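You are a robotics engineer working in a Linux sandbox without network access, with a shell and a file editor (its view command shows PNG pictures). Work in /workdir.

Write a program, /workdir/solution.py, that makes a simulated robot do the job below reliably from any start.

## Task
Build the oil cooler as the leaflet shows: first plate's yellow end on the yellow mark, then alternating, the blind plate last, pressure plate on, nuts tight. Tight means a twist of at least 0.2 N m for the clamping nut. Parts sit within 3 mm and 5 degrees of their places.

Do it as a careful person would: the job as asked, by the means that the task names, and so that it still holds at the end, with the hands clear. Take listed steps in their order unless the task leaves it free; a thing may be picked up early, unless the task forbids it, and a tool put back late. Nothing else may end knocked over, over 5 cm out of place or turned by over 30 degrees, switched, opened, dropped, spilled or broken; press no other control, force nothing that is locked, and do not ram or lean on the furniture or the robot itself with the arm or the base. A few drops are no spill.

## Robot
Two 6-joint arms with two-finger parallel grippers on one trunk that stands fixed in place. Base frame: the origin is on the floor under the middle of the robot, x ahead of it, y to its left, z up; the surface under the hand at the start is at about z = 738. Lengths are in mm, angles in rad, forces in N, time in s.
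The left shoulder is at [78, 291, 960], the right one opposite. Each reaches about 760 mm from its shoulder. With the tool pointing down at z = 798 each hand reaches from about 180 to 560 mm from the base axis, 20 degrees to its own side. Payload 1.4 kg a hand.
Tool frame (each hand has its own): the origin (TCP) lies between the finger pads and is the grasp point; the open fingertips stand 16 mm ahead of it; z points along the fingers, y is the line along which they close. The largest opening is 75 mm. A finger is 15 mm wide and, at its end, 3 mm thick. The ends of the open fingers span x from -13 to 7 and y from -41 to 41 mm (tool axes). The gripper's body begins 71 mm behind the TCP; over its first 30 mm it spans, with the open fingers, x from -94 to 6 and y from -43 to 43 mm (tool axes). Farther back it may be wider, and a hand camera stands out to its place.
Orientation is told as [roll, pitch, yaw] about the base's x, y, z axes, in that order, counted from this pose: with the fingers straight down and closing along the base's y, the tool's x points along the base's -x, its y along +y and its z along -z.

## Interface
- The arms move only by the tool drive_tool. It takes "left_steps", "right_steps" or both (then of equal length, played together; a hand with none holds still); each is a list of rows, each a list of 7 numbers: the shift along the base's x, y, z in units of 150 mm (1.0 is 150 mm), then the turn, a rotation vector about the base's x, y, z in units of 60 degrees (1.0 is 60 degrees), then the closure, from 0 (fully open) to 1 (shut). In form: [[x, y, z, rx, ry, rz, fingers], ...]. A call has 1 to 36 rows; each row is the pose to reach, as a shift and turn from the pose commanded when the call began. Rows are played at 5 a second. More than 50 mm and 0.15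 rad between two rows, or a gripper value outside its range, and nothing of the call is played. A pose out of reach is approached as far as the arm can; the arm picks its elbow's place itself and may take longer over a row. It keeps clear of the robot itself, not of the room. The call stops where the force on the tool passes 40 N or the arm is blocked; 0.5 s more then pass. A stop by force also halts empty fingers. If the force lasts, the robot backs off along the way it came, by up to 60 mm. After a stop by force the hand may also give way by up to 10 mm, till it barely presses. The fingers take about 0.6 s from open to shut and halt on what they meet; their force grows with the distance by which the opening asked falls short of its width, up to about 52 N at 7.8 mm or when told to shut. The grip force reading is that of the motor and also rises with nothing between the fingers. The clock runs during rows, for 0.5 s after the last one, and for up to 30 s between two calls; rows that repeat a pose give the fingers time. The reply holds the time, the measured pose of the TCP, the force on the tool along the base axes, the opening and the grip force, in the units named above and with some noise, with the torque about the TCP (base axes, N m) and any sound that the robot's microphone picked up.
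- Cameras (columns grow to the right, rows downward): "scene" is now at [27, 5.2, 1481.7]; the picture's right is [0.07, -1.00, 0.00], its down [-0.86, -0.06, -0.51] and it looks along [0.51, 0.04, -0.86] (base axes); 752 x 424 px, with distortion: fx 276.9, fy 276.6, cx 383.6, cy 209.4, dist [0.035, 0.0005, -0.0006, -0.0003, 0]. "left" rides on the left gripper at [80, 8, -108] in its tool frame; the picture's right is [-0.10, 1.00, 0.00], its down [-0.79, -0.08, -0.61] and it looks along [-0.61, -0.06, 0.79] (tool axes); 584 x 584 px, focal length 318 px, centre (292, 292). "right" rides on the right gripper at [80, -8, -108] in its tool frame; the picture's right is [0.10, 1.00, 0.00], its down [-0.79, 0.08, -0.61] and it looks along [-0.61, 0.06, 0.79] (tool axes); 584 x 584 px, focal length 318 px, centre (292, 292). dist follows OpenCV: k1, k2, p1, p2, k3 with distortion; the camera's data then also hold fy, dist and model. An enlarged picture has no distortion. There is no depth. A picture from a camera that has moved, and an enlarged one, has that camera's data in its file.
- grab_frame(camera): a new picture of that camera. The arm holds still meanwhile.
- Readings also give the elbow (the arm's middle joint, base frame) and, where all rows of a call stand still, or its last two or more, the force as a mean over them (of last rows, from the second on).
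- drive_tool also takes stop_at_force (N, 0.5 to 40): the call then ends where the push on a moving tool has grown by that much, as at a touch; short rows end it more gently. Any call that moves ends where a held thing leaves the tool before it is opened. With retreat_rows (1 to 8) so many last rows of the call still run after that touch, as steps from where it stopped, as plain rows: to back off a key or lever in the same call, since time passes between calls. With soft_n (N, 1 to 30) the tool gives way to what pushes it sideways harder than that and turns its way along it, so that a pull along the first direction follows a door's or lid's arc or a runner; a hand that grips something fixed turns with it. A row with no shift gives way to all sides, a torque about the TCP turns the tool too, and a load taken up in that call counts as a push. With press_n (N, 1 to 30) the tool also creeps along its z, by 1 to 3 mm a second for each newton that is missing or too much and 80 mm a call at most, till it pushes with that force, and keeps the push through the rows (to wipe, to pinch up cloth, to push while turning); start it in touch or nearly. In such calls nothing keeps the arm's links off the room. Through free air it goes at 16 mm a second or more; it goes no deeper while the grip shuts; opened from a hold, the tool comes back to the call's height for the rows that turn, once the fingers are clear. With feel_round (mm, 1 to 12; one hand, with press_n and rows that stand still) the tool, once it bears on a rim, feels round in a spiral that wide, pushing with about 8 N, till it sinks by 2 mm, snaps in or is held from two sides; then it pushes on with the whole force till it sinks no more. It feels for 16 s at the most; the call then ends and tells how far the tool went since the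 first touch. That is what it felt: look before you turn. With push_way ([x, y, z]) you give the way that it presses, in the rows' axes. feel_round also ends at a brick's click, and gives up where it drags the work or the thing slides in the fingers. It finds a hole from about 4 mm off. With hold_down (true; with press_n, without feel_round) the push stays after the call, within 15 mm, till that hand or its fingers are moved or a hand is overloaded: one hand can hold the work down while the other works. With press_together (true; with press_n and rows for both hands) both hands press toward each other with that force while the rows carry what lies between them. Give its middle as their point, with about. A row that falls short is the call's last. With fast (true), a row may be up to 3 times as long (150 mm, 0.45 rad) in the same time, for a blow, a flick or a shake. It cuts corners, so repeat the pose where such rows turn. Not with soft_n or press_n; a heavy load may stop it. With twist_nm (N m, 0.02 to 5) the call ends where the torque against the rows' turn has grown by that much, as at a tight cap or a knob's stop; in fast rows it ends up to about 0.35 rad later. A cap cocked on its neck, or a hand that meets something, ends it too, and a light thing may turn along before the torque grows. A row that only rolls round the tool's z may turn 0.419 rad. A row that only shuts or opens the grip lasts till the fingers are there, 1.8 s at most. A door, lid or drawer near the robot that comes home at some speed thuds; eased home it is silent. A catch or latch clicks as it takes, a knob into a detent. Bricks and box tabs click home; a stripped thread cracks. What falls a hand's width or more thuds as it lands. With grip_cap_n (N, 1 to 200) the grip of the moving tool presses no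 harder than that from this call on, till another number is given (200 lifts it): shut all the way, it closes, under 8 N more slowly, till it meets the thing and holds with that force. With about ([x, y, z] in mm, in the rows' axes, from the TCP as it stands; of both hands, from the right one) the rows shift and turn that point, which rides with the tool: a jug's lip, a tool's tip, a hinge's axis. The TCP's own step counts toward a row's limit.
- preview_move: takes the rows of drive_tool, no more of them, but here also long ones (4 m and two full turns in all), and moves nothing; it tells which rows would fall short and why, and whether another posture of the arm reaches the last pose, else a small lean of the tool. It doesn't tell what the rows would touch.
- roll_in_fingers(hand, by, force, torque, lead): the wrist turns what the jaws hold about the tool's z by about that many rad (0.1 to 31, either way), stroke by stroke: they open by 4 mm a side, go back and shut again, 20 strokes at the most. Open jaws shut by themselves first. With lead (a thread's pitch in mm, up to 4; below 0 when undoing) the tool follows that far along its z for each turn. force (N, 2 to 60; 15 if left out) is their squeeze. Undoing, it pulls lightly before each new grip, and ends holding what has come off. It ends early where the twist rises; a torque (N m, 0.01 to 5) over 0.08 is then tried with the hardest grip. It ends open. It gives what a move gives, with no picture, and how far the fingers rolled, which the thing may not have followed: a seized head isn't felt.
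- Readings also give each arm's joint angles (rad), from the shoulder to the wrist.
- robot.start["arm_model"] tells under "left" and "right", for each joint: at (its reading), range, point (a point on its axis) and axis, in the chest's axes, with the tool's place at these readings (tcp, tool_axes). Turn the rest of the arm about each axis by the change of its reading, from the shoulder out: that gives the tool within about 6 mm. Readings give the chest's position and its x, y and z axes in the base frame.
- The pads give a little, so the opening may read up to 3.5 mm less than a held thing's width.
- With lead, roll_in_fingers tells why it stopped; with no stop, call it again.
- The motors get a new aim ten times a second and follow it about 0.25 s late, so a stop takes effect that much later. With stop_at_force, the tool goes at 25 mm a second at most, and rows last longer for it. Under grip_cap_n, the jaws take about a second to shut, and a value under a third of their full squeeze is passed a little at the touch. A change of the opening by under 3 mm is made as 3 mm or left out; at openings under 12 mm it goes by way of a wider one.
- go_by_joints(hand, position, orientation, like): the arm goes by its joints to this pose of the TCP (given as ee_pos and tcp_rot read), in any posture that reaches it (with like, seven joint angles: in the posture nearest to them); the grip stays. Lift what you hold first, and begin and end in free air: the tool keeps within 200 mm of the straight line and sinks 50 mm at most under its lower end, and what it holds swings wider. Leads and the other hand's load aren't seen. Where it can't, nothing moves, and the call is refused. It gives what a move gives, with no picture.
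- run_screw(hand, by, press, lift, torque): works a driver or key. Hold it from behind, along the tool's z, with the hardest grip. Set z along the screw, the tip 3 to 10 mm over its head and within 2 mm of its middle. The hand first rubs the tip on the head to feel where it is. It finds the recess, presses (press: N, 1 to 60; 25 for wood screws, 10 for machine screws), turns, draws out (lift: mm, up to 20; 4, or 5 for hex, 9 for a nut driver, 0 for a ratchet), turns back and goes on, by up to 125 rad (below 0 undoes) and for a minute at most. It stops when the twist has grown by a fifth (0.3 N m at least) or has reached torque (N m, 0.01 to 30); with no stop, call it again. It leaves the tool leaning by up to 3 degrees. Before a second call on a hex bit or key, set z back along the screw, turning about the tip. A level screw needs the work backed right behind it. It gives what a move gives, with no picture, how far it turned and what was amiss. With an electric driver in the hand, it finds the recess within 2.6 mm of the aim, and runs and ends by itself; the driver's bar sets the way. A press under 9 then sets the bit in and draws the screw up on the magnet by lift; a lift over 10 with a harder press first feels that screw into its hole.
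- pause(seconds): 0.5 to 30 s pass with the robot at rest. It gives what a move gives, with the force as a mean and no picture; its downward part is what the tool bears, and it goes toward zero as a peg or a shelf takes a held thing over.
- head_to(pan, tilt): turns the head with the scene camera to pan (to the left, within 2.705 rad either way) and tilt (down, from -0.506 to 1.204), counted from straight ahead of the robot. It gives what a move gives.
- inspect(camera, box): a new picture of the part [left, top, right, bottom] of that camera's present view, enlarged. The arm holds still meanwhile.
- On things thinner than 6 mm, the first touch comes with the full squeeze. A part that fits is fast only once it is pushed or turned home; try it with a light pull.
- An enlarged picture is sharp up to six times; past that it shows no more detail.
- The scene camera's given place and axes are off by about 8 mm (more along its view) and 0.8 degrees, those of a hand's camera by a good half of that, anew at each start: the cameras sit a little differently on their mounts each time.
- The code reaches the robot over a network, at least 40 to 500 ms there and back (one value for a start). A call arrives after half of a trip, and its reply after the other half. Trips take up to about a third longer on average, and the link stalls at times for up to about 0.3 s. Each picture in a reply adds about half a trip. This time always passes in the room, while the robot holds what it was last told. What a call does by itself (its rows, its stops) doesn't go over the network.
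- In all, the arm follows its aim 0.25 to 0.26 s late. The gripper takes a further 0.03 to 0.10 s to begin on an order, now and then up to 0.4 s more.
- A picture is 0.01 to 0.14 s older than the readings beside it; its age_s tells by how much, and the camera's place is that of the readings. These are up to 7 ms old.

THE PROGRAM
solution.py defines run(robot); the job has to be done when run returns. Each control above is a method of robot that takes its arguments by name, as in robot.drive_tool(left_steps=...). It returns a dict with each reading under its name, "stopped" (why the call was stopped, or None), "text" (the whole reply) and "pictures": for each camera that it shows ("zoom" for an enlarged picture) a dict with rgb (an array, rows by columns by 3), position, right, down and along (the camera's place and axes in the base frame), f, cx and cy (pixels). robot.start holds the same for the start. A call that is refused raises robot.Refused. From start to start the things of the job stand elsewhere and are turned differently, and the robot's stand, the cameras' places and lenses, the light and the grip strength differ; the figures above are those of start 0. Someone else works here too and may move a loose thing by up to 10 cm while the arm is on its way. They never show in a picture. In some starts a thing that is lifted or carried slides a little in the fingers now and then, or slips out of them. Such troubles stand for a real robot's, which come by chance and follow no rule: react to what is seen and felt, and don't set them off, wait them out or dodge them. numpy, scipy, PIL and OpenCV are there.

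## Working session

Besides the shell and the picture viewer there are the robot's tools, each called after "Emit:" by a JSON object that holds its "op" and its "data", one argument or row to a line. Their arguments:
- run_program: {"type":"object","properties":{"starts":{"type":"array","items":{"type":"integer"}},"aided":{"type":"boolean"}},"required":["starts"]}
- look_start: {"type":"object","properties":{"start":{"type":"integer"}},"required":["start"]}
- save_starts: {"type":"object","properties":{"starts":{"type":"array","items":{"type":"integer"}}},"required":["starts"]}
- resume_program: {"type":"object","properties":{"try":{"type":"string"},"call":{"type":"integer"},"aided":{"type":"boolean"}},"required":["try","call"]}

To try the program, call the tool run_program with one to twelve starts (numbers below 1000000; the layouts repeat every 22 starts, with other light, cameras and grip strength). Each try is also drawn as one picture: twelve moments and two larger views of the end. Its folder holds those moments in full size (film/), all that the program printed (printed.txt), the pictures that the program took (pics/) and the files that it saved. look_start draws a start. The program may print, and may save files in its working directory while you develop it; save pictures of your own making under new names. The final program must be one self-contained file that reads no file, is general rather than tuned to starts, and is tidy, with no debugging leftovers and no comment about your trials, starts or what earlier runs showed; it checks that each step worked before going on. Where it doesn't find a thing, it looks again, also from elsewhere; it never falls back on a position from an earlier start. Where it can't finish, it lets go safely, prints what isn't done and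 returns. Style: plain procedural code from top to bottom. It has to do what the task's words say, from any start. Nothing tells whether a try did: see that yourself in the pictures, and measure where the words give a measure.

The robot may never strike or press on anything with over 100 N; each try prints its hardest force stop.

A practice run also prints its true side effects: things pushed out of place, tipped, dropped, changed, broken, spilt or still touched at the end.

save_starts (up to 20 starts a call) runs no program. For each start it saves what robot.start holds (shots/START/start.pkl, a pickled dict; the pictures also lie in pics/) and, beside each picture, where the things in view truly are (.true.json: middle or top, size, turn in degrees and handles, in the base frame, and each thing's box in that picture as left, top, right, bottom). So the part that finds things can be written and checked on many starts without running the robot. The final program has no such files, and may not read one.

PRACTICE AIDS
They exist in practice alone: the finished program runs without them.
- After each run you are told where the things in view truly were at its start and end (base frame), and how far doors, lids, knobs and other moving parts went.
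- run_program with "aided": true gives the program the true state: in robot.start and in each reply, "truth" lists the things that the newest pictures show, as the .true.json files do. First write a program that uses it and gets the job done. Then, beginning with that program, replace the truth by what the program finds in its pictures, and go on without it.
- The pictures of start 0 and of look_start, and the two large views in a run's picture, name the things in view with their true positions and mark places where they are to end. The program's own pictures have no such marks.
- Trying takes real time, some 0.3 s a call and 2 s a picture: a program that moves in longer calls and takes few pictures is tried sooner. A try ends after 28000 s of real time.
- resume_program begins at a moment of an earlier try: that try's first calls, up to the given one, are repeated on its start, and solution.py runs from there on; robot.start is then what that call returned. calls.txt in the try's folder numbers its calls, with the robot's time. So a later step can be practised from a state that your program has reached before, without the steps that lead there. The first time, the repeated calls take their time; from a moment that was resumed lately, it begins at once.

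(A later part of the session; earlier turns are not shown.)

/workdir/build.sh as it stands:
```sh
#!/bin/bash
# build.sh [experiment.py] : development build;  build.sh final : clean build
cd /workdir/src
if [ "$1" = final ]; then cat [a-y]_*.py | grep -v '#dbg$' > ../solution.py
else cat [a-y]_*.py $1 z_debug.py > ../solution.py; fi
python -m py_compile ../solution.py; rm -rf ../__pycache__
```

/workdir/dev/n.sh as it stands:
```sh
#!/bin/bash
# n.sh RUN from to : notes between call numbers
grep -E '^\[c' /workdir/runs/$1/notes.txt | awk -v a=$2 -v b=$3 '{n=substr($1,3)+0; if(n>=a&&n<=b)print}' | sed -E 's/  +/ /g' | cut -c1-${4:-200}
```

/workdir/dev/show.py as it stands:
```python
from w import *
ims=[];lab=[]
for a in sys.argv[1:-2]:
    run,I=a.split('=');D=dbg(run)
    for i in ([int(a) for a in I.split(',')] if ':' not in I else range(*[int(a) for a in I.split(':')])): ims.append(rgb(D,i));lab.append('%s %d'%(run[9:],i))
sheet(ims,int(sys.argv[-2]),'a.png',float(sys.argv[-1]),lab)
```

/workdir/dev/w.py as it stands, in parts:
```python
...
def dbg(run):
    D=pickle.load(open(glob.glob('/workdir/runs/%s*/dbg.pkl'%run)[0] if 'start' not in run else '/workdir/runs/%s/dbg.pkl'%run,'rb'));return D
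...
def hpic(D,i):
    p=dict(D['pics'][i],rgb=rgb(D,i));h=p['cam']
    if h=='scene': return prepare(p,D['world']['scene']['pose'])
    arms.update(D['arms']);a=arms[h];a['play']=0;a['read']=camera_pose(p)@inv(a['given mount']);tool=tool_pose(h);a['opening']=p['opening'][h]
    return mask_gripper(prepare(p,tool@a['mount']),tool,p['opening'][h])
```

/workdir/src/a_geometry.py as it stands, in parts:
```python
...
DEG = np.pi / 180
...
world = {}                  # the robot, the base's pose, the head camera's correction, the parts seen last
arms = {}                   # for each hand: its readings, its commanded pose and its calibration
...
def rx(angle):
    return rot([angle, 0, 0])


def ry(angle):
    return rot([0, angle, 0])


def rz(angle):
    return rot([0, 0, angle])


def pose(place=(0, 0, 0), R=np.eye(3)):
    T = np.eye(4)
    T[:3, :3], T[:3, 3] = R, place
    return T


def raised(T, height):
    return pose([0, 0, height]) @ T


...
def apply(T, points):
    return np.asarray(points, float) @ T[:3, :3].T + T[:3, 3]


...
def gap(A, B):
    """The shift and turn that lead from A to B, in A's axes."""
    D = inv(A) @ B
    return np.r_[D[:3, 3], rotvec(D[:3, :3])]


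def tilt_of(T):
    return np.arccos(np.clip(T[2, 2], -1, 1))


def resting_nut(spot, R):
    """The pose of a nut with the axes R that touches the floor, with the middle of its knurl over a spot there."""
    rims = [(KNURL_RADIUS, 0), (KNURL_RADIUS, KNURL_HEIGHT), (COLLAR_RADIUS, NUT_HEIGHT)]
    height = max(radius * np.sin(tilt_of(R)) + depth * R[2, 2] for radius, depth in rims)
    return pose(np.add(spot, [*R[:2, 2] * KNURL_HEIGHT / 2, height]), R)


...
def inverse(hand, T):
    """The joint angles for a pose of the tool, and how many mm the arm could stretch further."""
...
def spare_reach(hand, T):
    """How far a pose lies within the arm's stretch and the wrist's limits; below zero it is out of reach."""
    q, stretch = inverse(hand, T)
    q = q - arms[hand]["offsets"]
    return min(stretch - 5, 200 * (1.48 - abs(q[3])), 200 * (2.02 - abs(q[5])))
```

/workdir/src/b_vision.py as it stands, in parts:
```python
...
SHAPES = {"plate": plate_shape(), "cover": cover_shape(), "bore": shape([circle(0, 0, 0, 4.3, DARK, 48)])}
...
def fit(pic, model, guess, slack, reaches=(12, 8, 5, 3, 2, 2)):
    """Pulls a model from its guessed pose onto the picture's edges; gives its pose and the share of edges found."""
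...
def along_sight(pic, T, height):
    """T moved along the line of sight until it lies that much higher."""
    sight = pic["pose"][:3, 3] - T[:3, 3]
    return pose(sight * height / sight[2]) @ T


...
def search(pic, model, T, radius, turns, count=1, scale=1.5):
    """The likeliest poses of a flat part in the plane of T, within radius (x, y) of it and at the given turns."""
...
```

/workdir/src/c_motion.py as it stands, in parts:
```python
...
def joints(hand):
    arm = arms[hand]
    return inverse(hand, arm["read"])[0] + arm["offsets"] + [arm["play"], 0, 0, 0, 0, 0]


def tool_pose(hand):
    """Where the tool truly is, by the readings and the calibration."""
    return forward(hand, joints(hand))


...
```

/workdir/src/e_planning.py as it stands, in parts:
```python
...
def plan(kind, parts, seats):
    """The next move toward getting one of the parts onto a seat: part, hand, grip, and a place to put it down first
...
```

View /workdir/dev/a.png

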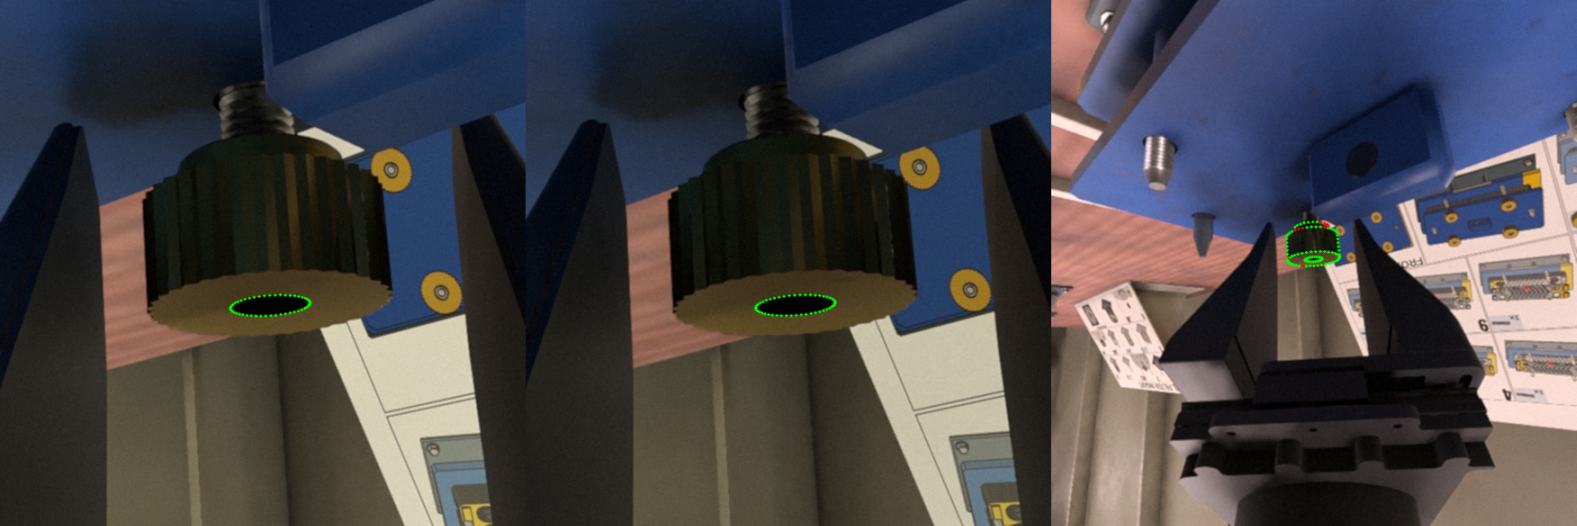

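```bash
cd /workdir; ./build.sh; cd dev; python - <<'E'
from w import *
import w
D=dbg('025_start7');world.update(D['world']);arms.update(D['arms'])
spots=[T[:2,3] for T in world['rests']['plate']]+[apply(T,[x,0,0])[:2] for T in world['rests']['cover'] for x in (-70,0,70)]
world['rests']['nut']=[pose([*s,world['table']+16]) for s in spots]
seats=[pose([52,37,60],rz(a*DEG)) for a in range(0,360,15)]
for xy in ((430,-385),(560,-380),(500,400),(640,100)):
  for R in (rx(np.pi),ry(np.pi/2),ry(-np.pi/2),rx(np.pi/2),ry(.8)):
    part=dict(pose=resting_nut([*xy,world['table']],R),blind=False);world['parts']=dict(nut=[part],plate=[],cover=[]);o=[];t0=time.time()
    for k in range(5):
        try: _,hand,grip,rest=plan('nut',[part],seats)
        except Trouble: o.append('FAIL');break
        if rest is None: o.append(hand);break
        o.append((hand,rest[:2,3].round(),round(tilt_of(rest)/DEG)))
        q=np.searchsorted([33,112],tilt_of(rest)/DEG);part['pose']=resting_nut([*rest[:2,3],world['table']],rz(np.arctan2(rest[1,2],rest[0,2]))@ry(q*np.pi/2))
    print(xy,R[:,2],o,round(time.time()-t0,1))
E
```

```text
(430, -385) [ 0. -0. -1.] [('right', array([ 411., -245.]), 108), ('right', array([ 413., -248.]), 18), 'right'] 5.1
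(430, -385) [1. 0. 0.] [('right', array([ 415., -252.]), 30), 'right'] 1.8
(430, -385) [-1.  0.  0.] [('right', array([ 413., -248.]), 18), 'right'] 1.8
(430, -385) [ 0. -1.  0.] [('right', array([ 415., -252.]), 30), 'right'] 1.9
(430, -385) [0.72 0.   0.7 ] ['right'] 0.3
(560, -380) [ 0. -0. -1.] [('right', array([ 500., -239.]), 108), ('right', array([ 501., -242.]), 18), 'right'] 4.6
(560, -380) [1. 0. 0.] [('right', array([ 503., -250.]), 90), ('right', array([ 502., -246.]), 18), 'right'] 3.3
(560, -380) [-1.  0.  0.] [('right', array([ 501., -242.]), 18), 'right'] 1.7
(560, -380) [ 0. -1.  0.] [('right', array([ 501., -241.]), 30), 'right'] 1.7
(560, -380) [0.72 0.   0.7 ] [('right', array([ 502., -245.]), 10), 'right'] 1.6
(500, 400) [ 0. -0. -1.] [('left', array([458., 248.]), 108), ('left', array([460., 255.]), 18), 'left'] 4.6
(500, 400) [1. 0. 0.] [('left', array([461., 259.]), 90), ('left', array([460., 255.]), 18), 'left'] 3.2
(500, 400) [-1.  0.  0.] [('left', array([459., 251.]), 18), 'left'] 1.7
(500, 400) [ 0. -1.  0.] [('left', array([459., 251.]), 18), 'left'] 2.1
(500, 400) [0.72 0.   0.7 ] ['left'] 0.3
(640, 100) [ 0. -0. -1.] ['FAIL'] 1.6
(640, 100) [1. 0. 0.] ['FAIL'] 1.3
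(640, 100) [-1.  0.  0.] ['FAIL'] 2.2
(640, 100) [ 0. -1.  0.] ['FAIL'] 1.4
(640, 100) [0.72 0.   0.7 ] ['FAIL'] 1.3
```

Emit:
{"op": "run_program", "data": {
  "starts": [3,8],
  "aided": true
}}

```text
start 3: the program ran to its end; ended at 3530 s after 2364 calls; force stops 0; side effects: none; picture: runs/027_start3/film.png
truly, at the start (base frame, mm): channel plate middle [303.0, 372.0, 755.0], turned -85.0 degrees; channel plate middle [391.0, 380.0, 755.0], turned -85.0 degrees; channel plate middle [479.0, 387.0, 755.0], turned -85.0 degrees; channel plate middle [567.0, 394.0, 755.0], turned -85.0 degrees; channel plate middle [354.0, -138.0, 755.0], turned -85.0 degrees; channel plate middle [442.0, -130.0, 755.0], turned -85.0 degrees; channel plate middle [529.0, -122.0, 755.0], turned -85.0 degrees; channel plate middle [617.0, -114.0, 755.0], turned -85.0 degrees; blind plate middle [592.0, 168.0, 755.0], turned -84.0 degrees; pressure plate middle [340.0, 140.0, 756.0], turned -86.0 degrees; clamping nut middle [390.0, 506.0, 747.0], turned -86.0 degrees; clamping nut middle [531.0, 533.0, 747.0], turned -83.0 degrees; clamping nut middle [551.0, -292.0, 747.0], turned -116.0 degrees; clamping nut middle [648.0, -261.0, 747.0], turned -104.0 degrees; distance tube middle [487.0, -349.0, 821.0], turned -84.0 degrees; drive shaft middle [494.0, -407.0, 825.0], turned -84.0 degrees
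truly, at the end (base frame, mm): channel plate middle [492.0, 133.0, 800.0], turned -84.0 degrees; channel plate middle [491.0, 133.0, 796.0], turned 96.0 degrees; channel plate middle [492.0, 134.0, 793.0], turned -84.0 degrees; channel plate middle [491.0, 134.0, 804.0], turned 96.0 degrees; pressure plate middle [491.0, 133.0, 843.0], turned -84.0 degrees; clamping nut middle [449.0, 181.0, 842.0], turned 130.0 degrees; clamping nut middle [534.0, 86.0, 842.0], turned -143.0 degrees; clamping nut middle [460.0, 78.0, 842.0], turned 155.0 degrees; clamping nut middle [522.0, 189.0, 842.0], turned -90.0 degrees; retaining cap middle [407.0, -505.0, 746.0], turned -84.0 degrees; bronze bush middle [415.0, -635.0, 753.0], turned -84.0 degrees; filter candle middle [481.0, -549.0, 810.0], turned -84.0 degrees; filter candle middle [487.0, -604.0, 810.0], turned -84.0 degrees; distance tube middle [500.0, -464.0, 821.0], turned -84.0 degrees; drive shaft middle [494.0, -407.0, 825.0], turned -84.0 degrees; plate rest middle [435.0, 383.0, 746.0], turned -85.0 degrees
Looking again: the nut is not seen in the fingers.
Looking again: no nut was found that a hand can get at.
Looking again: the nuts do not stay tight.
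Looking again: the left arm was stopped: stopped in row 11 (left hand): the held thing left the tool; the commanded pose is now the measured one.
Looking again: the left arm was stopped: stopped in row 13 (left hand): the held thing left the tool; the commanded pose is now the measured one.
Looking again: the left arm was stopped: stopped in row 12 (left hand): the held thing left the tool; the commanded pose is now the measured one.
Looking again: the left arm was stopped: stopped in row 14 (left hand): the held thing left the tool; the commanded pose is now the measured one.
Looking again: the nut does not get tight.
Looking again: the left arm was stopped: stopped in row 14 (left hand): the held thing left the tool; the commanded pose is now the measured one.
Looking again: the left arm was stopped: stopped in row 14 (left hand): the held thing left the tool; the commanded pose is now the measured one.
Looking again: the left arm was stopped: stopped in row 13 (left hand): the held thing left the tool; the commanded pose is now the measured one.
Looking again: the left arm was stopped: stopped in row 12 (left hand): the held thing left the tool; the commanded pose is now the measured one.
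Stopped: the step failed ten times. Not done: tightening the nuts.

start 8: the program ran to its end; ended at 573 s after 373 calls; force stops 0; side effects: none; picture: runs/027_start8/film.png
truly, at the start (base frame, mm): channel plate middle [339.0, 302.0, 748.0], turned -88.0 degrees; channel plate middle [427.0, 305.0, 748.0], turned -88.0 degrees; channel plate middle [515.0, 307.0, 748.0], turned -88.0 degrees; channel plate middle [603.0, 310.0, 748.0], turned -88.0 degrees; channel plate middle [366.0, -187.0, 748.0], turned -84.0 degrees; channel plate middle [453.0, -178.0, 748.0], turned -84.0 degrees; channel plate middle [541.0, -169.0, 748.0], turned -84.0 degrees; channel plate middle [628.0, -160.0, 748.0], turned -84.0 degrees; blind plate middle [628.0, 98.0, 748.0], turned -93.0 degrees; pressure plate middle [362.0, 48.0, 749.0], turned -89.0 degrees; clamping nut middle [348.0, 459.0, 740.0], turned -64.0 degrees; clamping nut middle [435.0, 443.0, 740.0], turned -65.0 degrees; clamping nut middle [406.0, -324.0, 740.0], turned -59.0 degrees; clamping nut middle [491.0, -331.0, 740.0], turned -123.0 degrees; plate rest middle [497.0, -174.0, 739.0], turned -84.0 degrees; distance tube middle [477.0, -402.0, 814.0], turned -85.0 degrees
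truly, at the end (base frame, mm): channel plate middle [497.0, 81.0, 793.0], turned -85.0 degrees; channel plate middle [496.0, 80.0, 789.0], turned 94.0 degrees; channel plate middle [496.0, 80.0, 785.0], turned -85.0 degrees; channel plate middle [496.0, 81.0, 797.0], turned 94.0 degrees; channel plate middle [495.0, 81.0, 801.0], turned -86.0 degrees; channel plate middle [496.0, 79.0, 805.0], turned 95.0 degrees; channel plate middle [496.0, 79.0, 809.0], turned -85.0 degrees; channel plate middle [366.0, -188.0, 748.0], turned 96.0 degrees; blind plate middle [628.0, 98.0, 748.0], turned -93.0 degrees; pressure plate middle [362.0, 48.0, 749.0], turned -89.0 degrees; clamping nut middle [348.0, 459.0, 740.0], turned -64.0 degrees; clamping nut middle [435.0, 443.0, 740.0], turned -65.0 degrees; clamping nut middle [406.0, -324.0, 740.0], turned -59.0 degrees; clamping nut middle [491.0, -331.0, 740.0], turned -123.0 degrees; retaining cap middle [392.0, -556.0, 739.0], turned -85.0 degrees; filter candle middle [465.0, -602.0, 803.0], turned -85.0 degrees
Looking again: the plate is not where it was.
Looking again: the plate is not where it was.
Looking again: the plate is not where it was.
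Looking again: the plate is not where it was.
Looking again: the plate is not where it was.
Looking again: the plate is not where it was.
Looking again: the plate is not where it was.
Looking again: the plate is not where it was.
Looking again: the plate is not where it was.
Looking again: the plate is not where it was.
Stopped: the step failed ten times. Not done: channel plate 8, the blind plate, the pressure plate, nut 1, nut 2, nut 3, nut 4, tightening the nuts.
```

```bash
cd /workdir; grep -n 'CHECKPOINT' runs/027_start3/notes.txt | tail -7; awk '/CHECKPOINT 15/{f=1} f' runs/027_start3/notes.txt | grep -E '^\[c' | grep -vE 'STOPPED|base|SURVEY|sighting' | sed -E 's/  +/ /g' | cut -c1-130 | head -90
```

```text
188:[c318 p99 404s] CHECKPOINT 9
211:[c364 p110 456s] CHECKPOINT 10
227:[c388 p117 479s] CHECKPOINT 11
327:[c462 p132 610s] CHECKPOINT 12
371:[c578 p154 803s] CHECKPOINT 13
398:[c653 p165 970s] CHECKPOINT 14
507:[c786 p210 1208s] CHECKPOINT 15
[c786 p210 1208s] CHECKPOINT 15
[c793 p210 1220s] stroke 95.49 False [ 0.1 -0.37 0.07] 58.70
[c797 p210 1229s] stroke 96.28 False [ 0.02 -0.12 0.07] 58.80
[c801 p210 1239s] stroke 95.60 False [ 0.01 -0.18 0.08] 59.20
[c805 p210 1248s] stroke 95.98 False [-0.01 0.14 0.07] 59.30
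[c809 p210 1258s] stroke 95.81 False [ 0.07 -0.21 0.04] 58.40
[c813 p210 1266s] stroke 95.94 False [-0.03 0.28 0.04] 58.90
[c817 p210 1278s] stroke 94.07 False [ 0.04 -0.25 0.34] 59.10
[c821 p210 1292s] stroke 44.02 True [ 0.05 0. -0.05] 59.70
[c822 p210 1295s] PROBE 2.11 [ 0.01 -0.03 0.36] (((449.00, 181.00, 842.00), 149.00, 0))
[c826 p210 1304s] stroke 16.71 True [ 0.05 -0.04 -0.14] 59.10
[c827 p210 1307s] PROBE 2.12 [0.18 0.02 0.28] (((449.00, 181.00, 842.00), 145.00, 0))
[c831 p210 1314s] stroke 3.50 True [ 0.18 0.07 -0.07] 59.20
[c832 p210 1316s] PROBE 2.33 [0.14 0.03 0.19] (((449.00, 181.00, 842.00), 147.00, 0))
[c835 p212 1318s] GAP [ 0.95 -0.88 -0.07 0.63 -0.01 0. ] 0.91 (((449.00, 181.00, 842.00), 147.00, 0))
[c843 p212 1332s] stroke 95.31 False [-0.14 0. 0.14] 58.90
[c847 p212 1348s] stroke 96.06 False [0.01 0.25 0.11] 58.60
[c851 p212 1372s] stroke 76.54 True [ 0.05 -0.13 -0.02] 58.90
[c852 p212 1377s] PROBE 2.38 [-0.02 0.11 0.27] (((534.00, 86.00, 842.00), -102.00, 0))
[c857 p212 1393s] stroke 94.13 False [0.11 0.01 0.39] 59.40
[c862 p212 1408s] stroke 94.13 False [0.02 0.15 0.28] 59.20
[c867 p212 1425s] stroke 94.11 False [0.01 0.12 0.05] 58.90
[c872 p212 1441s] stroke 93.46 False [0. 0.15 0.36] 59.20
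[c877 p212 1458s] stroke 94.05 False [ 0.02 -0.02 0.26] 59.10
[c881 p212 1470s] stroke 22.27 True [-0.17 0.08 -0.02] 58.90
[c882 p212 1474s] PROBE 1.60 [0.06 0.04 0.48] (((534.00, 86.00, 842.00), -134.00, 0))
[c889 p212 1489s] stroke 93.39 False [0.01 0.15 0.37] 59.00
[c894 p212 1504s] stroke 93.39 False [ 0.11 -0.07 0.51] 59.40
[c899 p212 1519s] stroke 92.90 False [0. 0.23 0.39] 59.30
[c903 p212 1528s] stroke 1.96 True [-0.15 -0.02 -0.24] 59.50
[c904 p212 1531s] PROBE 1.86 [-0.05 0.01 0.28] (((534.00, 86.00, 842.00), -136.00, 0))
[c907 p214 1533s] GAP [-0.28 -3.14 -1.12 -0.24 0.03 0. ] 1.00 (((534.00, 86.00, 842.00), -136.00, 0))
[c914 p214 1543s] stroke 95.90 False [-0.09 -0.06 0.03] 59.30
[c918 p214 1557s] stroke 93.68 False [-0.09 -0.01 0.25] 59.30
[c923 p214 1581s] stroke 93.73 False [-0.01 0.11 0.4 ] 58.80
[c927 p214 1602s] stroke 92.98 False [0. 0. 0.47] 59.10
[c931 p214 1628s] stroke 93.33 False [-0.01 0.02 0.44] 59.10
[c935 p214 1642s] stroke 24.94 True [ 0.01 -0.01 0.06] 59.10
[c936 p214 1648s] PROBE 1.42 [ 0.12 -0.01 0.55] (((460.00, 78.00, 842.00), 164.00, 0))
[c942 p214 1669s] stroke 92.96 False [ 0. -0.05 0.53] 58.80
[c946 p214 1691s] stroke 92.53 False [ 0.06 -0.07 0.54] 59.10
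[c950 p214 1701s] stroke 0.43 True [0.01 0.02 0. ] 59.10
[c951 p214 1704s] PROBE 1.68 [0.07 0.01 0.48] (((460.00, 78.00, 842.00), 162.00, 0))
[c954 p216 1707s] GAP [ 1.59 -0.08 0.48 0.14 0.24 -0. ] 0.93 (((460.00, 78.00, 842.00), 162.00, 0))
[c962 p216 1720s] stroke 95.68 False [0.04 0.27 0.08] 59.00
[c966 p216 1730s] stroke 95.72 False [ 0.16 -0.29 0.04] 58.60
[c970 p216 1738s] stroke 95.96 False [-0.05 0.07 0.09] 59.50
[c974 p216 1753s] stroke 92.87 True [-0.03 -0.13 -0.08] 58.90
[c975 p216 1758s] PROBE 2.13 [ 0.14 -0.08 0.3 ] (((522.00, 189.00, 842.00), -51.00, 0))
[c980 p216 1779s] stroke 92.91 False [ 0.09 -0.06 0.59] 58.70
[c984 p216 1811s] stroke 92.60 False [ 0.13 -0.01 0.6 ] 59.40
[c989 p216 1840s] stroke 92.62 False [ 0.18 -0.04 0.59] 58.70
[c993 p216 1860s] stroke 32.88 True [ 0.19 -0.02 0.01] 59.10
[c994 p216 1866s] PROBE 1.08 [ 0.37 -0.02 0.53] (((522.00, 189.00, 842.00), -75.00, 0))
[c998 p216 1887s] stroke 92.69 False [0.07 0.12 0.58] 59.00
[c1004 p216 1909s] stroke 92.66 False [0.04 0.09 0.53] 59.00
[c1008 p216 1920s] stroke 3.05 True [-0.14 -0.03 0.04] 59.80
[c1009 p216 1927s] PROBE 1.23 [0.37 0.14 0.48] (((522.00, 189.00, 842.00), -76.00, 0))
[c1012 p218 1930s] GAP [ 1.87 -2.43 -1.78 0.15 -0.23 -0. ] 0.90 (((522.00, 189.00, 842.00), -76.00, 0))
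[c1018 p218 1953s] stroke 93.55 False [0.04 0. 0.4 ] 59.00
[c1022 p218 1977s] stroke 93.04 False [-0.02 -0.02 0.44] 58.60
[c1026 p218 2000s] stroke 93.25 False [0.01 0.01 0.46] 59.00
[c1030 p218 2020s] stroke 92.85 False [ 0.11 -0.18 0.48] 59.00
[c1034 p218 2033s] stroke 23.18 True [ 0.16 -0.08 0.02] 58.80
[c1035 p218 2038s] PROBE 1.16 [0.29 0.04 0.49] (((449.00, 181.00, 842.00), 143.00, 0))
[c1039 p218 2054s] stroke 92.51 False [ 0.1 -0.01 0.54] 59.40
[c1043 p218 2075s] stroke 92.70 False [ 0.03 -0.05 0.55] 59.10
[c1047 p218 2097s] stroke 92.70 False [ 0.09 -0.05 0.55] 58.80
[c1051 p218 2110s] stroke 26.06 True [ 0.16 -0.06 0. ] 59.10
[c1052 p218 2115s] PROBE 0.87 [ 0.28 -0.05 0.56] (((449.00, 181.00, 842.00), 141.00, 0))
[c1056 p218 2130s] stroke 92.57 False [ 0.13 -0.22 0.57] 59.50
[c1060 p218 2140s] stroke 2.47 True [ 0.02 -0.06 0.02] 58.90
[c1061 p218 2144s] PROBE 1.83 [0.29 0.08 0.49] (((449.00, 181.00, 842.00), 140.00, 0))
[c1064 p220 2147s] GAP [ 1. -0.53 -0.12 0.15 -0.08 -0. ] 0.90 (((449.00, 181.00, 842.00), 140.00, 0))
[c1072 p220 2164s] stroke 92.87 False [ 0.07 -0.02 0.66] 58.70
[c1076 p220 2175s] stroke 1.97 True [0.1 0.12 0.01] 58.90
[c1077 p220 2179s] PROBE 1.93 [0.2 0.17 0.57] (((534.00, 86.00, 842.00), -143.00, 0))
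[c1080 p222 2182s] GAP [-0.25 -2.67 -0.92 -0.01 -0. -0. ] 1.00 (((534.00, 86.00, 842.00), -143.00, 0))
[c1087 p222 2197s] stroke 27.45 True [-0.23 0.06 0.04] 59.60
[c1088 p222 2201s] PROBE 1.07 [ 0.37 -0.11 0.57] (((460.00, 78.00, 842.00), 161.00, 0))
[c1092 p222 2210s] stroke 0.04 True [0.14 0. 0.06] 58.70
[c1093 p222 2213s] PROBE 1.50 [0.32 0.06 0.45] (((460.00, 78.00, 842.00), 161.00, 0))
[c1096 p224 2216s] GAP [1.71 0.25 0.79 0.43 0.34 0. ] 0.92 (((460.00, 78.00, 842.00), 161.00, 0))
[c1104 p224 2240s] stroke 93.19 False [0.06 0.06 0.61] 58.70
[c1109 p224 2251s] stroke 2.22 True [-0.15 0. -0.04] 59.40
[c1110 p224 2257s] PROBE 1.22 [0.17 0.04 0.45] (((522.00, 189.00, 842.00), -78.00, 0))
[c1113 p226 2260s] GAP [ 1.19 -0.81 -0.49 -0.38 -0.14 -0. ] 0.93 (((522.00, 189.00, 842.00), -78.00, 0))
[c1119 p226 2279s] stroke 92.10 False [ 0.01 -0.01 0.64] 58.90
[c1123 p226 2293s] stroke 28.63 True [ 0.04 -0.06 0.07] 59.40
[c1124 p226 2298s] PROBE 0.90 [ 0.29 -0.02 0.54] (((449.00, 181.00, 842.00), 139.00, 0))
```

```bash
cd /workdir; awk '/CHECKPOINT 8/{f=1} f' runs/027_start8/notes.txt | grep -E '^\[c' | sed -E 's/  +/ /g' | cut -c1-220 | head -24
```

```text
[c213 p80 296s] CHECKPOINT 8
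[c213 p80 296s] PLAN plate [ 0. 0. 30.] [ 627.85 -155.43 752.77 -0.01 -0.03 96.75] right [-90.55 18.87 3.44 169.85 9.85 -1.75] [ 366. -186. 752.79 -0.03 0.02 -83.31]
[c215 p81 300s] lying plate (([-2.17 1.67 -4.7 0.25 0.27 -0.12], 0.95))
[c219 p82 302s] lying plate (([ 1.23 -0.1 0.67 0.11 0.23 0.09], 0.94))
[c222 p82 304s] down [1.83 1.11 0.38] 10.61
[c223 p82 305s] shut 22.30 23.24
[c225 p83 307s] held plate [ 0.76 -0.54 -0.5 0.17 0.63 0.29] 0.93 22.30
[c227 p84 315s] held plate [ 0.42 0.1 0.02 -0.02 0.26 -0.12] 0.94 22.30
[c231 p84 320s] PLAN plate [ 0. 0. 30.] [ 366. -186. 752.79 -0.03 0.02 -83.31] left [ -5.48 0. 6.06 180. 31. 180. ] 
[c234 p85 325s] lying plate ()
[c234 p85 325s] TROUBLE the plate is not where it was (((497.00, 81.00, 793.00), -85.00, 0), ((496.00, 80.00, 789.00), 94.00, 0), ((496.00, 80.00, 785.00), -85.00, 0), ((496.00, 81.00, 797.00), 94.00, 0), ((495.00, 81.00
[c242 p89 342s] sighting [339. 458.25 736.1 ] [340.04 459.12 750.78 -0.18 0.05 0. ] 0.97
[c243 p90 342s] sighting [426. 444.25 736.1 ] [427.47 444.72 750.81 -0.19 0.23 0. ] 0.96
[c244 p91 343s] sighting [ 409. -322.75 736.1 ] [ 409.47 -323.64 750.86 -0.01 0.07 0. ] 0.96
[c245 p92 344s] sighting [ 494. -327.75 736.1 ] [ 494.78 -328.56 750.89 0.05 0.07 0. ] 0.96
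[c245 p92 344s] SURVEY ((plate, (([624.45 102.52 751.72 -0.09 0.03 87.38], True), ([ 366.56 -187.44 752.49 0.02 0.02 -83.29], False))), (cover, (([358.79 48.64 744.1 -0.23 0.06 91.66], False))), (nut, (([340.04 459.12 75
[c246 p93 344s] base [ 0.04 0.26 0.39 0.08 -0.08 0.07] 0.82
[c246 p93 344s] SEATED? [ 0.38 -1.74 0.26 -5.91 -0.31 0.18] 0.35 0.87 (((496.00, 79.00, 809.00), -85.00, 0))
[c246 p93 344s] PLAN plate [ 0. 0. 30.] [ 366.56 -187.44 752.49 0.02 0.02 -83.29] left [ -5.48 0. 6.06 180. 31. 180. ] 
[c248 p94 348s] lying plate ()
[c248 p94 348s] TROUBLE the plate is not where it was (((497.00, 81.00, 793.00), -85.00, 0), ((496.00, 80.00, 789.00), 94.00, 0), ((496.00, 80.00, 785.00), -85.00, 0), ((496.00, 81.00, 797.00), 94.00, 0), ((495.00, 81.00
[c256 p98 364s] sighting [339. 458.25 736.1 ] [340.08 459.15 750.71 -0.17 0.01 -0. ] 0.97
[c257 p99 365s] sighting [426. 444.25 736.1 ] [427.47 444.71 750.83 -0.21 0.18 0. ] 0.96
[c258 p100 366s] sighting [ 409. -322.75 736.1 ] [ 409.5 -323.66 750.81 0.02 0.04 -0. ] 0.96
```

```bash
cd /workdir/dev; ./n.sh 027_start3 389 460 170 | grep -vE 'stroke|base' | head -32; ./n.sh 027_start3 653 720 170 | grep -vE 'stroke|base|sighting' | head -20; python show.py 027_start8=84,85 2 1
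```

```text
[c390 p118 482s] lying nut (([ 0.97 3.7 -0.74 0.03 0.27 -0.01], 0.91))
[c392 p119 484s] lying nut (([ 1.42 0.77 -0.46 0.02 0.13 0.01], 0.86))
[c395 p119 485s] down [0.28 0.16 0.19] 142.02
[c396 p119 486s] shut 24.80 26.00
[c398 p120 488s] held nut [ 0.31 -0.04 0.4 1.15 -0.25 -0.02] 1.00 24.80
[c400 p121 492s] held nut [-0.74 -0.34 -0.11 1.5 -4.32 -0.1 ] 1.00 24.40
[c401 p122 493s] nut at [ 1.76 -0.58 12.51] (((449.00, 182.00, 867.00), -119.00, 4))
[c405 p123 497s] held nut [ 0.17 0.1 -0.17 -0.45 0.55 -0.06] 1.00 24.40
[c406 p124 498s] nut at [ 0.1 -0.14 -4.37] (((449.00, 181.00, 850.00), -118.00, 0))
[c410 p126 500s] GAP [-0.16 -0.24 8.75 0.53 -0.39 -0. ] 1.00 (((449.00, 181.00, 850.00), -118.00, 0))
[c421 p126 523s] STOPPED left time_s: 543.6
[c422 p126 524s] PROBE 3.56 [-0.06 -0.06 0.07] (((449.00, 181.00, 848.00), 158.00, 0))
[c426 p128 527s] GAP [-0.06 -0.39 7.04 0.5 -0.36 -0. ] 1.00 (((449.00, 181.00, 848.00), 158.00, 0))
[c433 p128 543s] STOPPED left time_s: 566.3
[c434 p128 544s] PROBE 3.64 [ 0.05 0.31 -0.01] (((449.00, 181.00, 847.00), -63.00, 0))
[c438 p130 547s] GAP [-0.38 -0.08 6.18 0.61 -0.29 -0. ] 1.00 (((449.00, 181.00, 847.00), -63.00, 0))
[c457 p130 606s] STOPPED left time_s: 631.8
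[c458 p130 607s] PROBE 3.62 [-0.05 -0.22 0.06] (((449.00, 181.00, 844.00), 144.00, 0))
[c653 p165 970s] GAP [ 0.67 -0.04 0.87 0.64 -0.31 -0. ] 0.89 (((460.00, 78.00, 843.00), -6.00, 0))
[c653 p165 970s] CHECKPOINT 14
[c653 p165 971s] PLAN nut [ 52. -37. 60.] [ 658.11 -265.39 761.46 0.07 0.24 0. ] right [ -6.05 0. 1.76 180. 34. 180. ] [ 364.2 -140.4 761.76 0. 0. 0. ]
[c656 p166 977s] lying nut (([ 4.92 4.5 -3.65 -0.13 0.34 -0. ], 0.95))
[c658 p167 978s] lying nut (([-0.8 -0.56 1.19 -0.03 0.08 0.03], 0.90))
[c661 p167 979s] down [0.96 0.36 0.17] 28.14
[c662 p167 980s] shut 24.20 26.00
[c664 p168 982s] held nut [ 0.68 1.46 -0.5 -0.38 -0.21 -0.04] 1.00 24.20
[c666 p169 985s] held nut [ 0.22 0.02 -0.08 -0.06 0.08 -0.07] 1.00 24.20
[c688 p186 1026s] SURVEY ((plate, ()), (cover, ()), (nut, (([745.29 136.62 763.5 0.15 46.18 2.22], False)))) ((52.00, 37.00), (-52.00, -37.00), (-52.00, 37.00))
[c688 p186 1027s] TROUBLE no nut was found that a hand can get at (((492.00, 133.00, 801.00), -84.00, 0), ((491.00, 133.00, 797.00), 96.00, 0), ((492.00, 134.00, 793.00),
[c698 p195 1047s] SURVEY ((plate, ()), (cover, ()), (nut, (([ 365.91 -143.1 763.25 3.46 20.45 16.82], False)))) ((52.00, 37.00), (-52.00, -37.00), (-52.00, 37.00))
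[c698 p195 1048s] PLAN nut [ 52. -37. 60.] [ 365.91 -143.1 763.25 3.46 20.45 16.82] left [ -1.27 4.72 2.33 180. 28. 105. ] 
[c700 p196 1051s] lying nut (([-2.67 -4.39 1.86 -0.28 -0.28 1.94], 0.91))
[c704 p197 1054s] lying nut (([ 0.16 0.74 0.77 0.49 0.37 -0.14], 0.93))
[c707 p197 1056s] down [2.13 1.49 0.28] 22.24
[c708 p197 1057s] shut 24.40 26.00
[c710 p198 1059s] held nut [ 0.78 0.07 1.09 -2.09 -1.44 -0.07] 1.00 24.40
[c712 p199 1065s] held nut [ 0.03 -0.15 -0.08 -0.06 0.05 -0.04] 1.00 24.40
[c713 p200 1066s] nut at [-0.77 2.44 13.08] (((519.00, 188.00, 869.00), -56.00, 0))
```

View /workdir/dev/a.png

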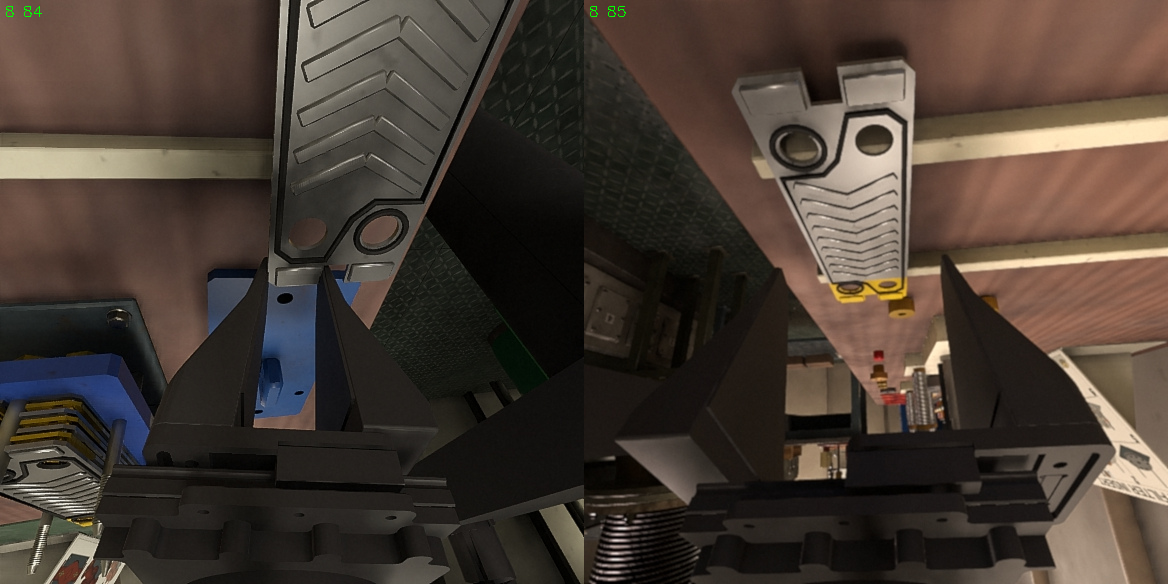

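```bash
cd /workdir/dev; ./n.sh 027_start3 667 698 130 | grep sighting | cut -d' ' -f2,4-; ./n.sh 027_start3 462 578 150 | grep -B4 TROUBLE; cat > t32.py <<'E'
from w import *
D=dbg('027_start8');p=hpic(D,85);T=pose([366,-186,752.8],rz(-83.3*DEG));M=SHAPES['plate']
for g in search(p,M,T,(25,25),np.arange(-9,10,3)*DEG,2)+[T]:
    print('g',gap(T,g)*[1,1,1,57,57,57])
    for h in (0,4,-4,-8,-14):
        a,q=fit(p,M,along_sight(p,g,h),(20,20,6,.008,.008,.1),(8,5,3,2,2));print('   ',h,gap(T,a)*[1,1,1,57,57,57],round(q,2))
E
python t32.py; grep -E 'calibration' ../runs/027_start8/notes.txt | tail -1 | sed -E 's/  +/ /g'; python show.py 027_start3=173,177,178,179,180,195 3 0.7
```

```text
p173 sighting [463.76 178.92 841.76] [463.1 178.21 857.86 -0.05 0.12 0. ] 0.98
p174 sighting [548.15 82.08 841.76] [546.79 82.06 857.65 -0.04 0.22 -0. ] 0.91
p175 sighting [473.55 74.38 841.76] [473.18 74.52 857. 0.07 0.1 0. ] 0.97
p176 sighting [527. 204.8 745.76] [ 524.75 203.96 763.5 -1.22 32.38 -137.07] 0.46
p177 sighting [623. 94.8 745.76] [615.18 91.61 763.15 -0.31 39.94 20.87] 0.51
p178 sighting [ 366. -143.2 745.76] [ 367.83 -143.95 758.53 -4.72 69.57 160.65] 0.65
p179 sighting [550.1 219.01 841.76] [547.16 209.71 860.11 2.16 40.48 0.11] 0.31
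p180 sighting [554.72 174.25 841.76] [550. 173.41 859.69 -1.37 45.13 -0.37] 0.37
p181 sighting [440.88 205.72 841.76] [450.39 213.37 858.13 14.52 56.11 23.12] 0.56
p182 sighting [523. 203.8 745.76] [522.67 190.81 759.31 7.2 85.02 -73.65] 0.48
p183 sighting [478. 232.8 745.76] [487.12 234.07 763.76 2.29 50.01 0.62] 0.51
p184 sighting [615. 93.8 745.76] [613.34 91.81 763.27 0.01 46.93 -19.95] 0.46
p185 sighting [780. 36.8 745.76] [ 766.75 45.52 759.38 -176.85 87.97 -79.66] 0.65
p186 sighting [741. 143.8 745.76] [745.29 136.62 763.5 0.15 46.18 2.22] 0.78
p190 sighting [463.86 177.93 841.76] [463.17 178.23 857.77 -0.09 0.06 0. ] 0.98
p191 sighting [548.15 82.08 841.76] [546.85 82.08 857.57 -0.07 0.21 -0. ] 0.91
p192 sighting [473.55 74.38 841.76] [473.2 74.51 856.97 0.03 0.08 0. ] 0.97
p193 sighting [527. 204.8 745.76] [ 524.78 204.03 763.38 -12.97 37.73 -161.28] 0.52
p194 sighting [623. 94.8 745.76] [614.66 90.98 763.24 2.82 43.65 19.77] 0.49
p195 sighting [ 366. -143.2 745.76] [ 365.91 -143.1 763.25 3.46 20.45 16.82] 0.88
[c466 p134 615s] lying nut (([ 0. 0.64 0.84 0.12 0.04 -0.02], 0.92))
[c470 p134 617s] down [0.7 0.58 0.47] 38.45
[c471 p134 618s] shut 24.60 26.00
[c473 p135 619s] held nut [-0.03 -0.2 0.11 -0.02 -0.05 -0.11] 0.00 25.80
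[c473 p135 619s] TROUBLE the nut is not seen in the fingers (((492.00, 133.00, 800.00), -84.00, 0), ((491.00, 133.00, 796.00), 96.00, 0), ((492.00, 13
g [22.5 -4.5  0.   0.   0.   0. ]
    0 [16.98 -4.1   3.88 -0.04  0.31 -0.16] 0.52
    4 [11.89 -4.1   4.09 -0.1  -0.18 -0.24] 0.61
    -4 [22.01 -4.11  4.18 -0.04 -0.1  -0.16] 0.48
    -8 [31.79 -3.34 -4.3   0.   -0.04 -0.1 ] 0.37
    -14 [ 44.38  -7.23 -11.26  -0.09   0.07  -0.33] 0.21
g [-13.5   -4.5    0.     0.     0.    -2.98]
    0 [-13.19  -4.98   0.8   -0.01  -0.05  -2.25] 0.21
    4 [-17.32  -4.01   4.05   0.01  -0.38  -0.18] 0.34
    -4 [-11.77  -5.06   0.38  -0.02  -0.07  -2.32] 0.19
    -8 [-7.28 -5.81 -3.94  0.   -0.06 -3.51] 0.13
    -14 [  2.37  -5.7  -11.07  -0.02   0.08  -3.14] 0.1
g [0. 0. 0. 0. 0. 0.]
    0 [ 2.52 -3.41 -2.05  0.02 -0.45 -0.32] 0.25
    4 [-6.11  0.56  4.25  0.03  0.08  0.39] 0.16
    -4 [ 8.94 -3.25 -4.72 -0.14 -0.09 -0.12] 0.31
    -8 [11.96 -3.   -7.83 -0.08  0.12 -0.05] 0.33
    -14 [ 20.68  -2.39 -15.03  -0.03   0.08  -0.12] 0.31
[c32 p16 33s] calibration 2.65 [492.73 82.25 788.1 ] (([-1. -0.47 0.74 1. -0.97 2.41], [ 6.08 -1.61 1.49], ([0.44 0.05 2.02], [0.31 0.08 2.08])), ([ 0.54 -0. -0.01 0.19 0.62 1.24], [-1.96 -2.04 0.87], ([0.73 0.24 1.2 ], [0.74 0.22 1.15])))
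```

View /workdir/dev/a.png

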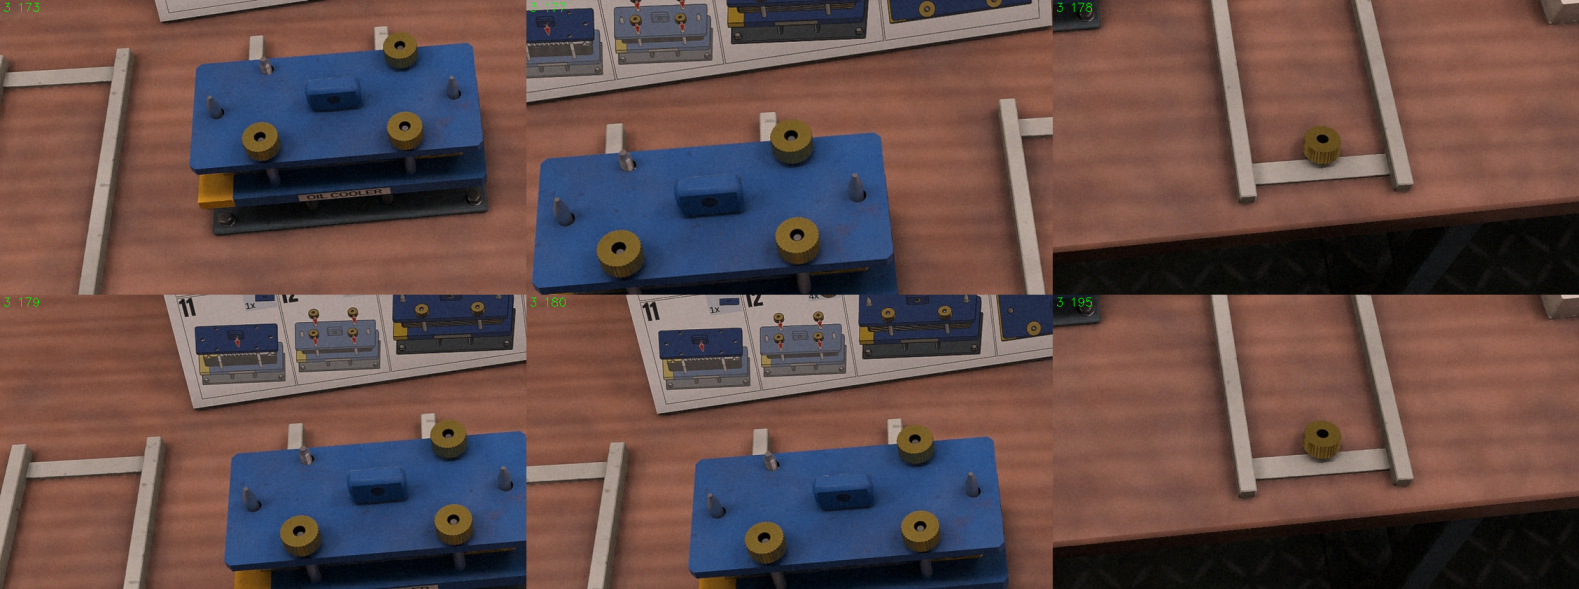

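```bash
cd /workdir/dev; cat > t32.py <<'E'
from w import *
D=dbg('027_start8');p=hpic(D,85);T=pose([366,-186,752.8],rz(-83.3*DEG));M=SHAPES['plate']
print(joints('left')/DEG,tool_pose('left')[:3,3],spare_reach('left',tool_pose('left')),D['calls'][232][2]['left_joint angles'] if 'left_joint angles' in D['calls'][232][2] else D['calls'][232][2].keys(), inverse('left',arms['left']['read'])[0])
for H in (4,8,12,16):
  for g in search(p,M,raised(T,H),(25,25),np.arange(-9,10,3)*DEG,1):
    print('g',gap(T,g)*[1,1,1,57,57,57])
    for sl in (.008,.1):
        a,q=fit(p,M,g,(20,20,6,sl,sl,.1),(8,5,3,2,2));print('   ',sl,gap(T,a)*[1,1,1,57,57,57],round(q,2))
E
python t32.py; for r in 027_start8 027_start3 025_start2 025_start7; do echo $r; grep -A1 'PLAN plate' ../runs/$r/notes.txt | grep -E 'PLAN|lying' | sed -E 's/  +/ /g; s/\[ /[/g' | awk '/PLAN/{printf "%s %s %s ", $9,$10,($15=="]"?$16:$15)} /lying/{print $6,$7,$8,$NF}' | head -12 | tr '\n' ';'; echo; done
```

```text
[ 53.95  53.28  69.67  29.54  75.62 -25.74] [ 362.52 -154.39  803.9 ] 55.19932627979847 [0.958, 0.939, 0.0, 1.203, 0.497, 1.335, -0.49] [ 0.96  0.94  1.2   0.5   1.34 -0.49]
g [12.  -4.5  4.   0.   0.   0. ]
    0.008 [ 8.81 -4.09  4.19 -0.1  -0.39 -0.22] 0.67
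    0.1 [ 9.55 -3.98  3.88 -1.84 -0.76 -0.22] 0.69
g [ 1.5 -3.   8.   0.   0.   0. ]
    0.008 [ 5.21 -4.05  4.44 -0.04 -0.94 -0.21] 0.89
    0.1 [ 5.41 -4.05  4.38 -0.15 -1.12 -0.19] 0.93
g [-4.5 -3.  12.   0.   0.   0. ]
    0.008 [ 5.2  -4.05  4.45 -0.03 -0.94 -0.21] 0.89
    0.1 [ 5.41 -4.05  4.39 -0.15 -1.12 -0.19] 0.93
g [-18.   -4.5  16.    0.    0.    0. ]
    0.008 [-18.02  -5.06  15.59   0.08  -0.01  -0.11] 0.39
    0.1 [-14.58  -4.75  12.33   0.39  -1.33  -0.24] 0.39
027_start8
[508.27 309.69 left (([0.27 0.51 -2.2 0.94));[420.27 305.81 left (([2.87 0.33 -2.42 0.96));[332.42 302.02 left (([2.1 2.18 -3.56 0.95));[596.42 313.66 left (([2.07 -1.69 -0.23 0.97));[366. -186. left (([-3.52 3.03 4.32 0.88));[453.3 -175.8 right (([0.51 2.59 -2.35 0.90));[540.58 -165.6 right (([0.11 1.39 -3.19 0.95));[627.85 -155.43 right (([-2.17 1.67 -4.7 0.95));[366. -186. left ()   ();[366.56 -187.44 left ()   ();[366.57 -187.44 left ()   ();[366.57 -187.44 left ()   ();
027_start3
[493.27 382.75 left (([0.64 -1.27 -0.68 0.95));[405.58 376.24 left (([2.56 -1.99 -2.05 0.97));[317.76 369.6 left (([2.53 0.06 -3.36 0.93));[581.23 389.47 left (([-0.87 -2.19 1.67 0.97));[364.2 -140.4 left (([-4.32 0.6 1.89 0.96));[451.79 -133.16 right (([-0.19 -4.34 -3.73 0.95));[364.2 -140.4 left (([4.93 -4.53 1.26 0.95));[539.37 -125.9 right (([2.73 -2.76 -3.61 0.96));[364.2 -140.4 left (([-5.12 5.87 1.94 0.96));[627.18 -118.72 right (([0.45 -1.86 -1.62 0.98));[364.2 -140.4 left (([4.62 -4.01 2. 0.95));[605.52 164.01 left (([-5.63 3.89 2.87 0.94));
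025_start2
[541.33 336.18 left (([0. -1.41 -0.37 0.92));[453.33 331.71 left (([3.11 -3.37 -1.78 0.97));[365.33 327.25 left (([1.92 -1.18 -2.91 0.93));[393.72 -152.93 right (([1.61 0.66 -3.88 0.92));[393.72 -152.93 left (([4.99 -5.02 0.4 0.69));[479.82 -135.37 left (([-1.99 3.22 0.41 0.86));[566.2 -117.93 right (([1.8 0.34 -1.86 0.92));[393.72 -152.93 left (([2.29 -2.6 0.61 0.72));[628.93 340.34 left (([2.5 -4.77 0.51 0.94));[541.33 336.18 left (([-2.77 1.44 -0.43 0.91));[652.27 -100.37 right (([-0.32 1.12 -2.97 0.95));[645.32 -106.73 right (([2.33 -1.27 -1.82 0.90));
025_start7
[501.3 -244.22 right (([-0.03 2.5 -2.83 0.92));[459.34 253.04 left (([1.45 2.12 -0.7 0.99));[547.32 257.12 left (([1.07 1.35 -1.64 0.90));[413.47 -249.65 right (([-0.28 4.41 -2.55 0.88));[371.53 249.09 left (([1.07 2.66 -2.65 0.90));[589.23 -238.81 right (([0.88 1.19 -2.36 0.95));[501.3 -244.22 right (([0.49 2.43 -2.25 0.88));[635.26 261.15 left (([2.29 0.36 -0.95 0.93));[547.32 257.12 left (([0.7 -0.09 -1.33 0.91));[676.71 -233.24 right (([-2.31 1.61 -3.3 0.98));[682.74 -235.78 right (([2.04 -0. -2.28 0.92));[501.3 -244.22 right (([-1.63 1.83 -2.13 0.89));
```

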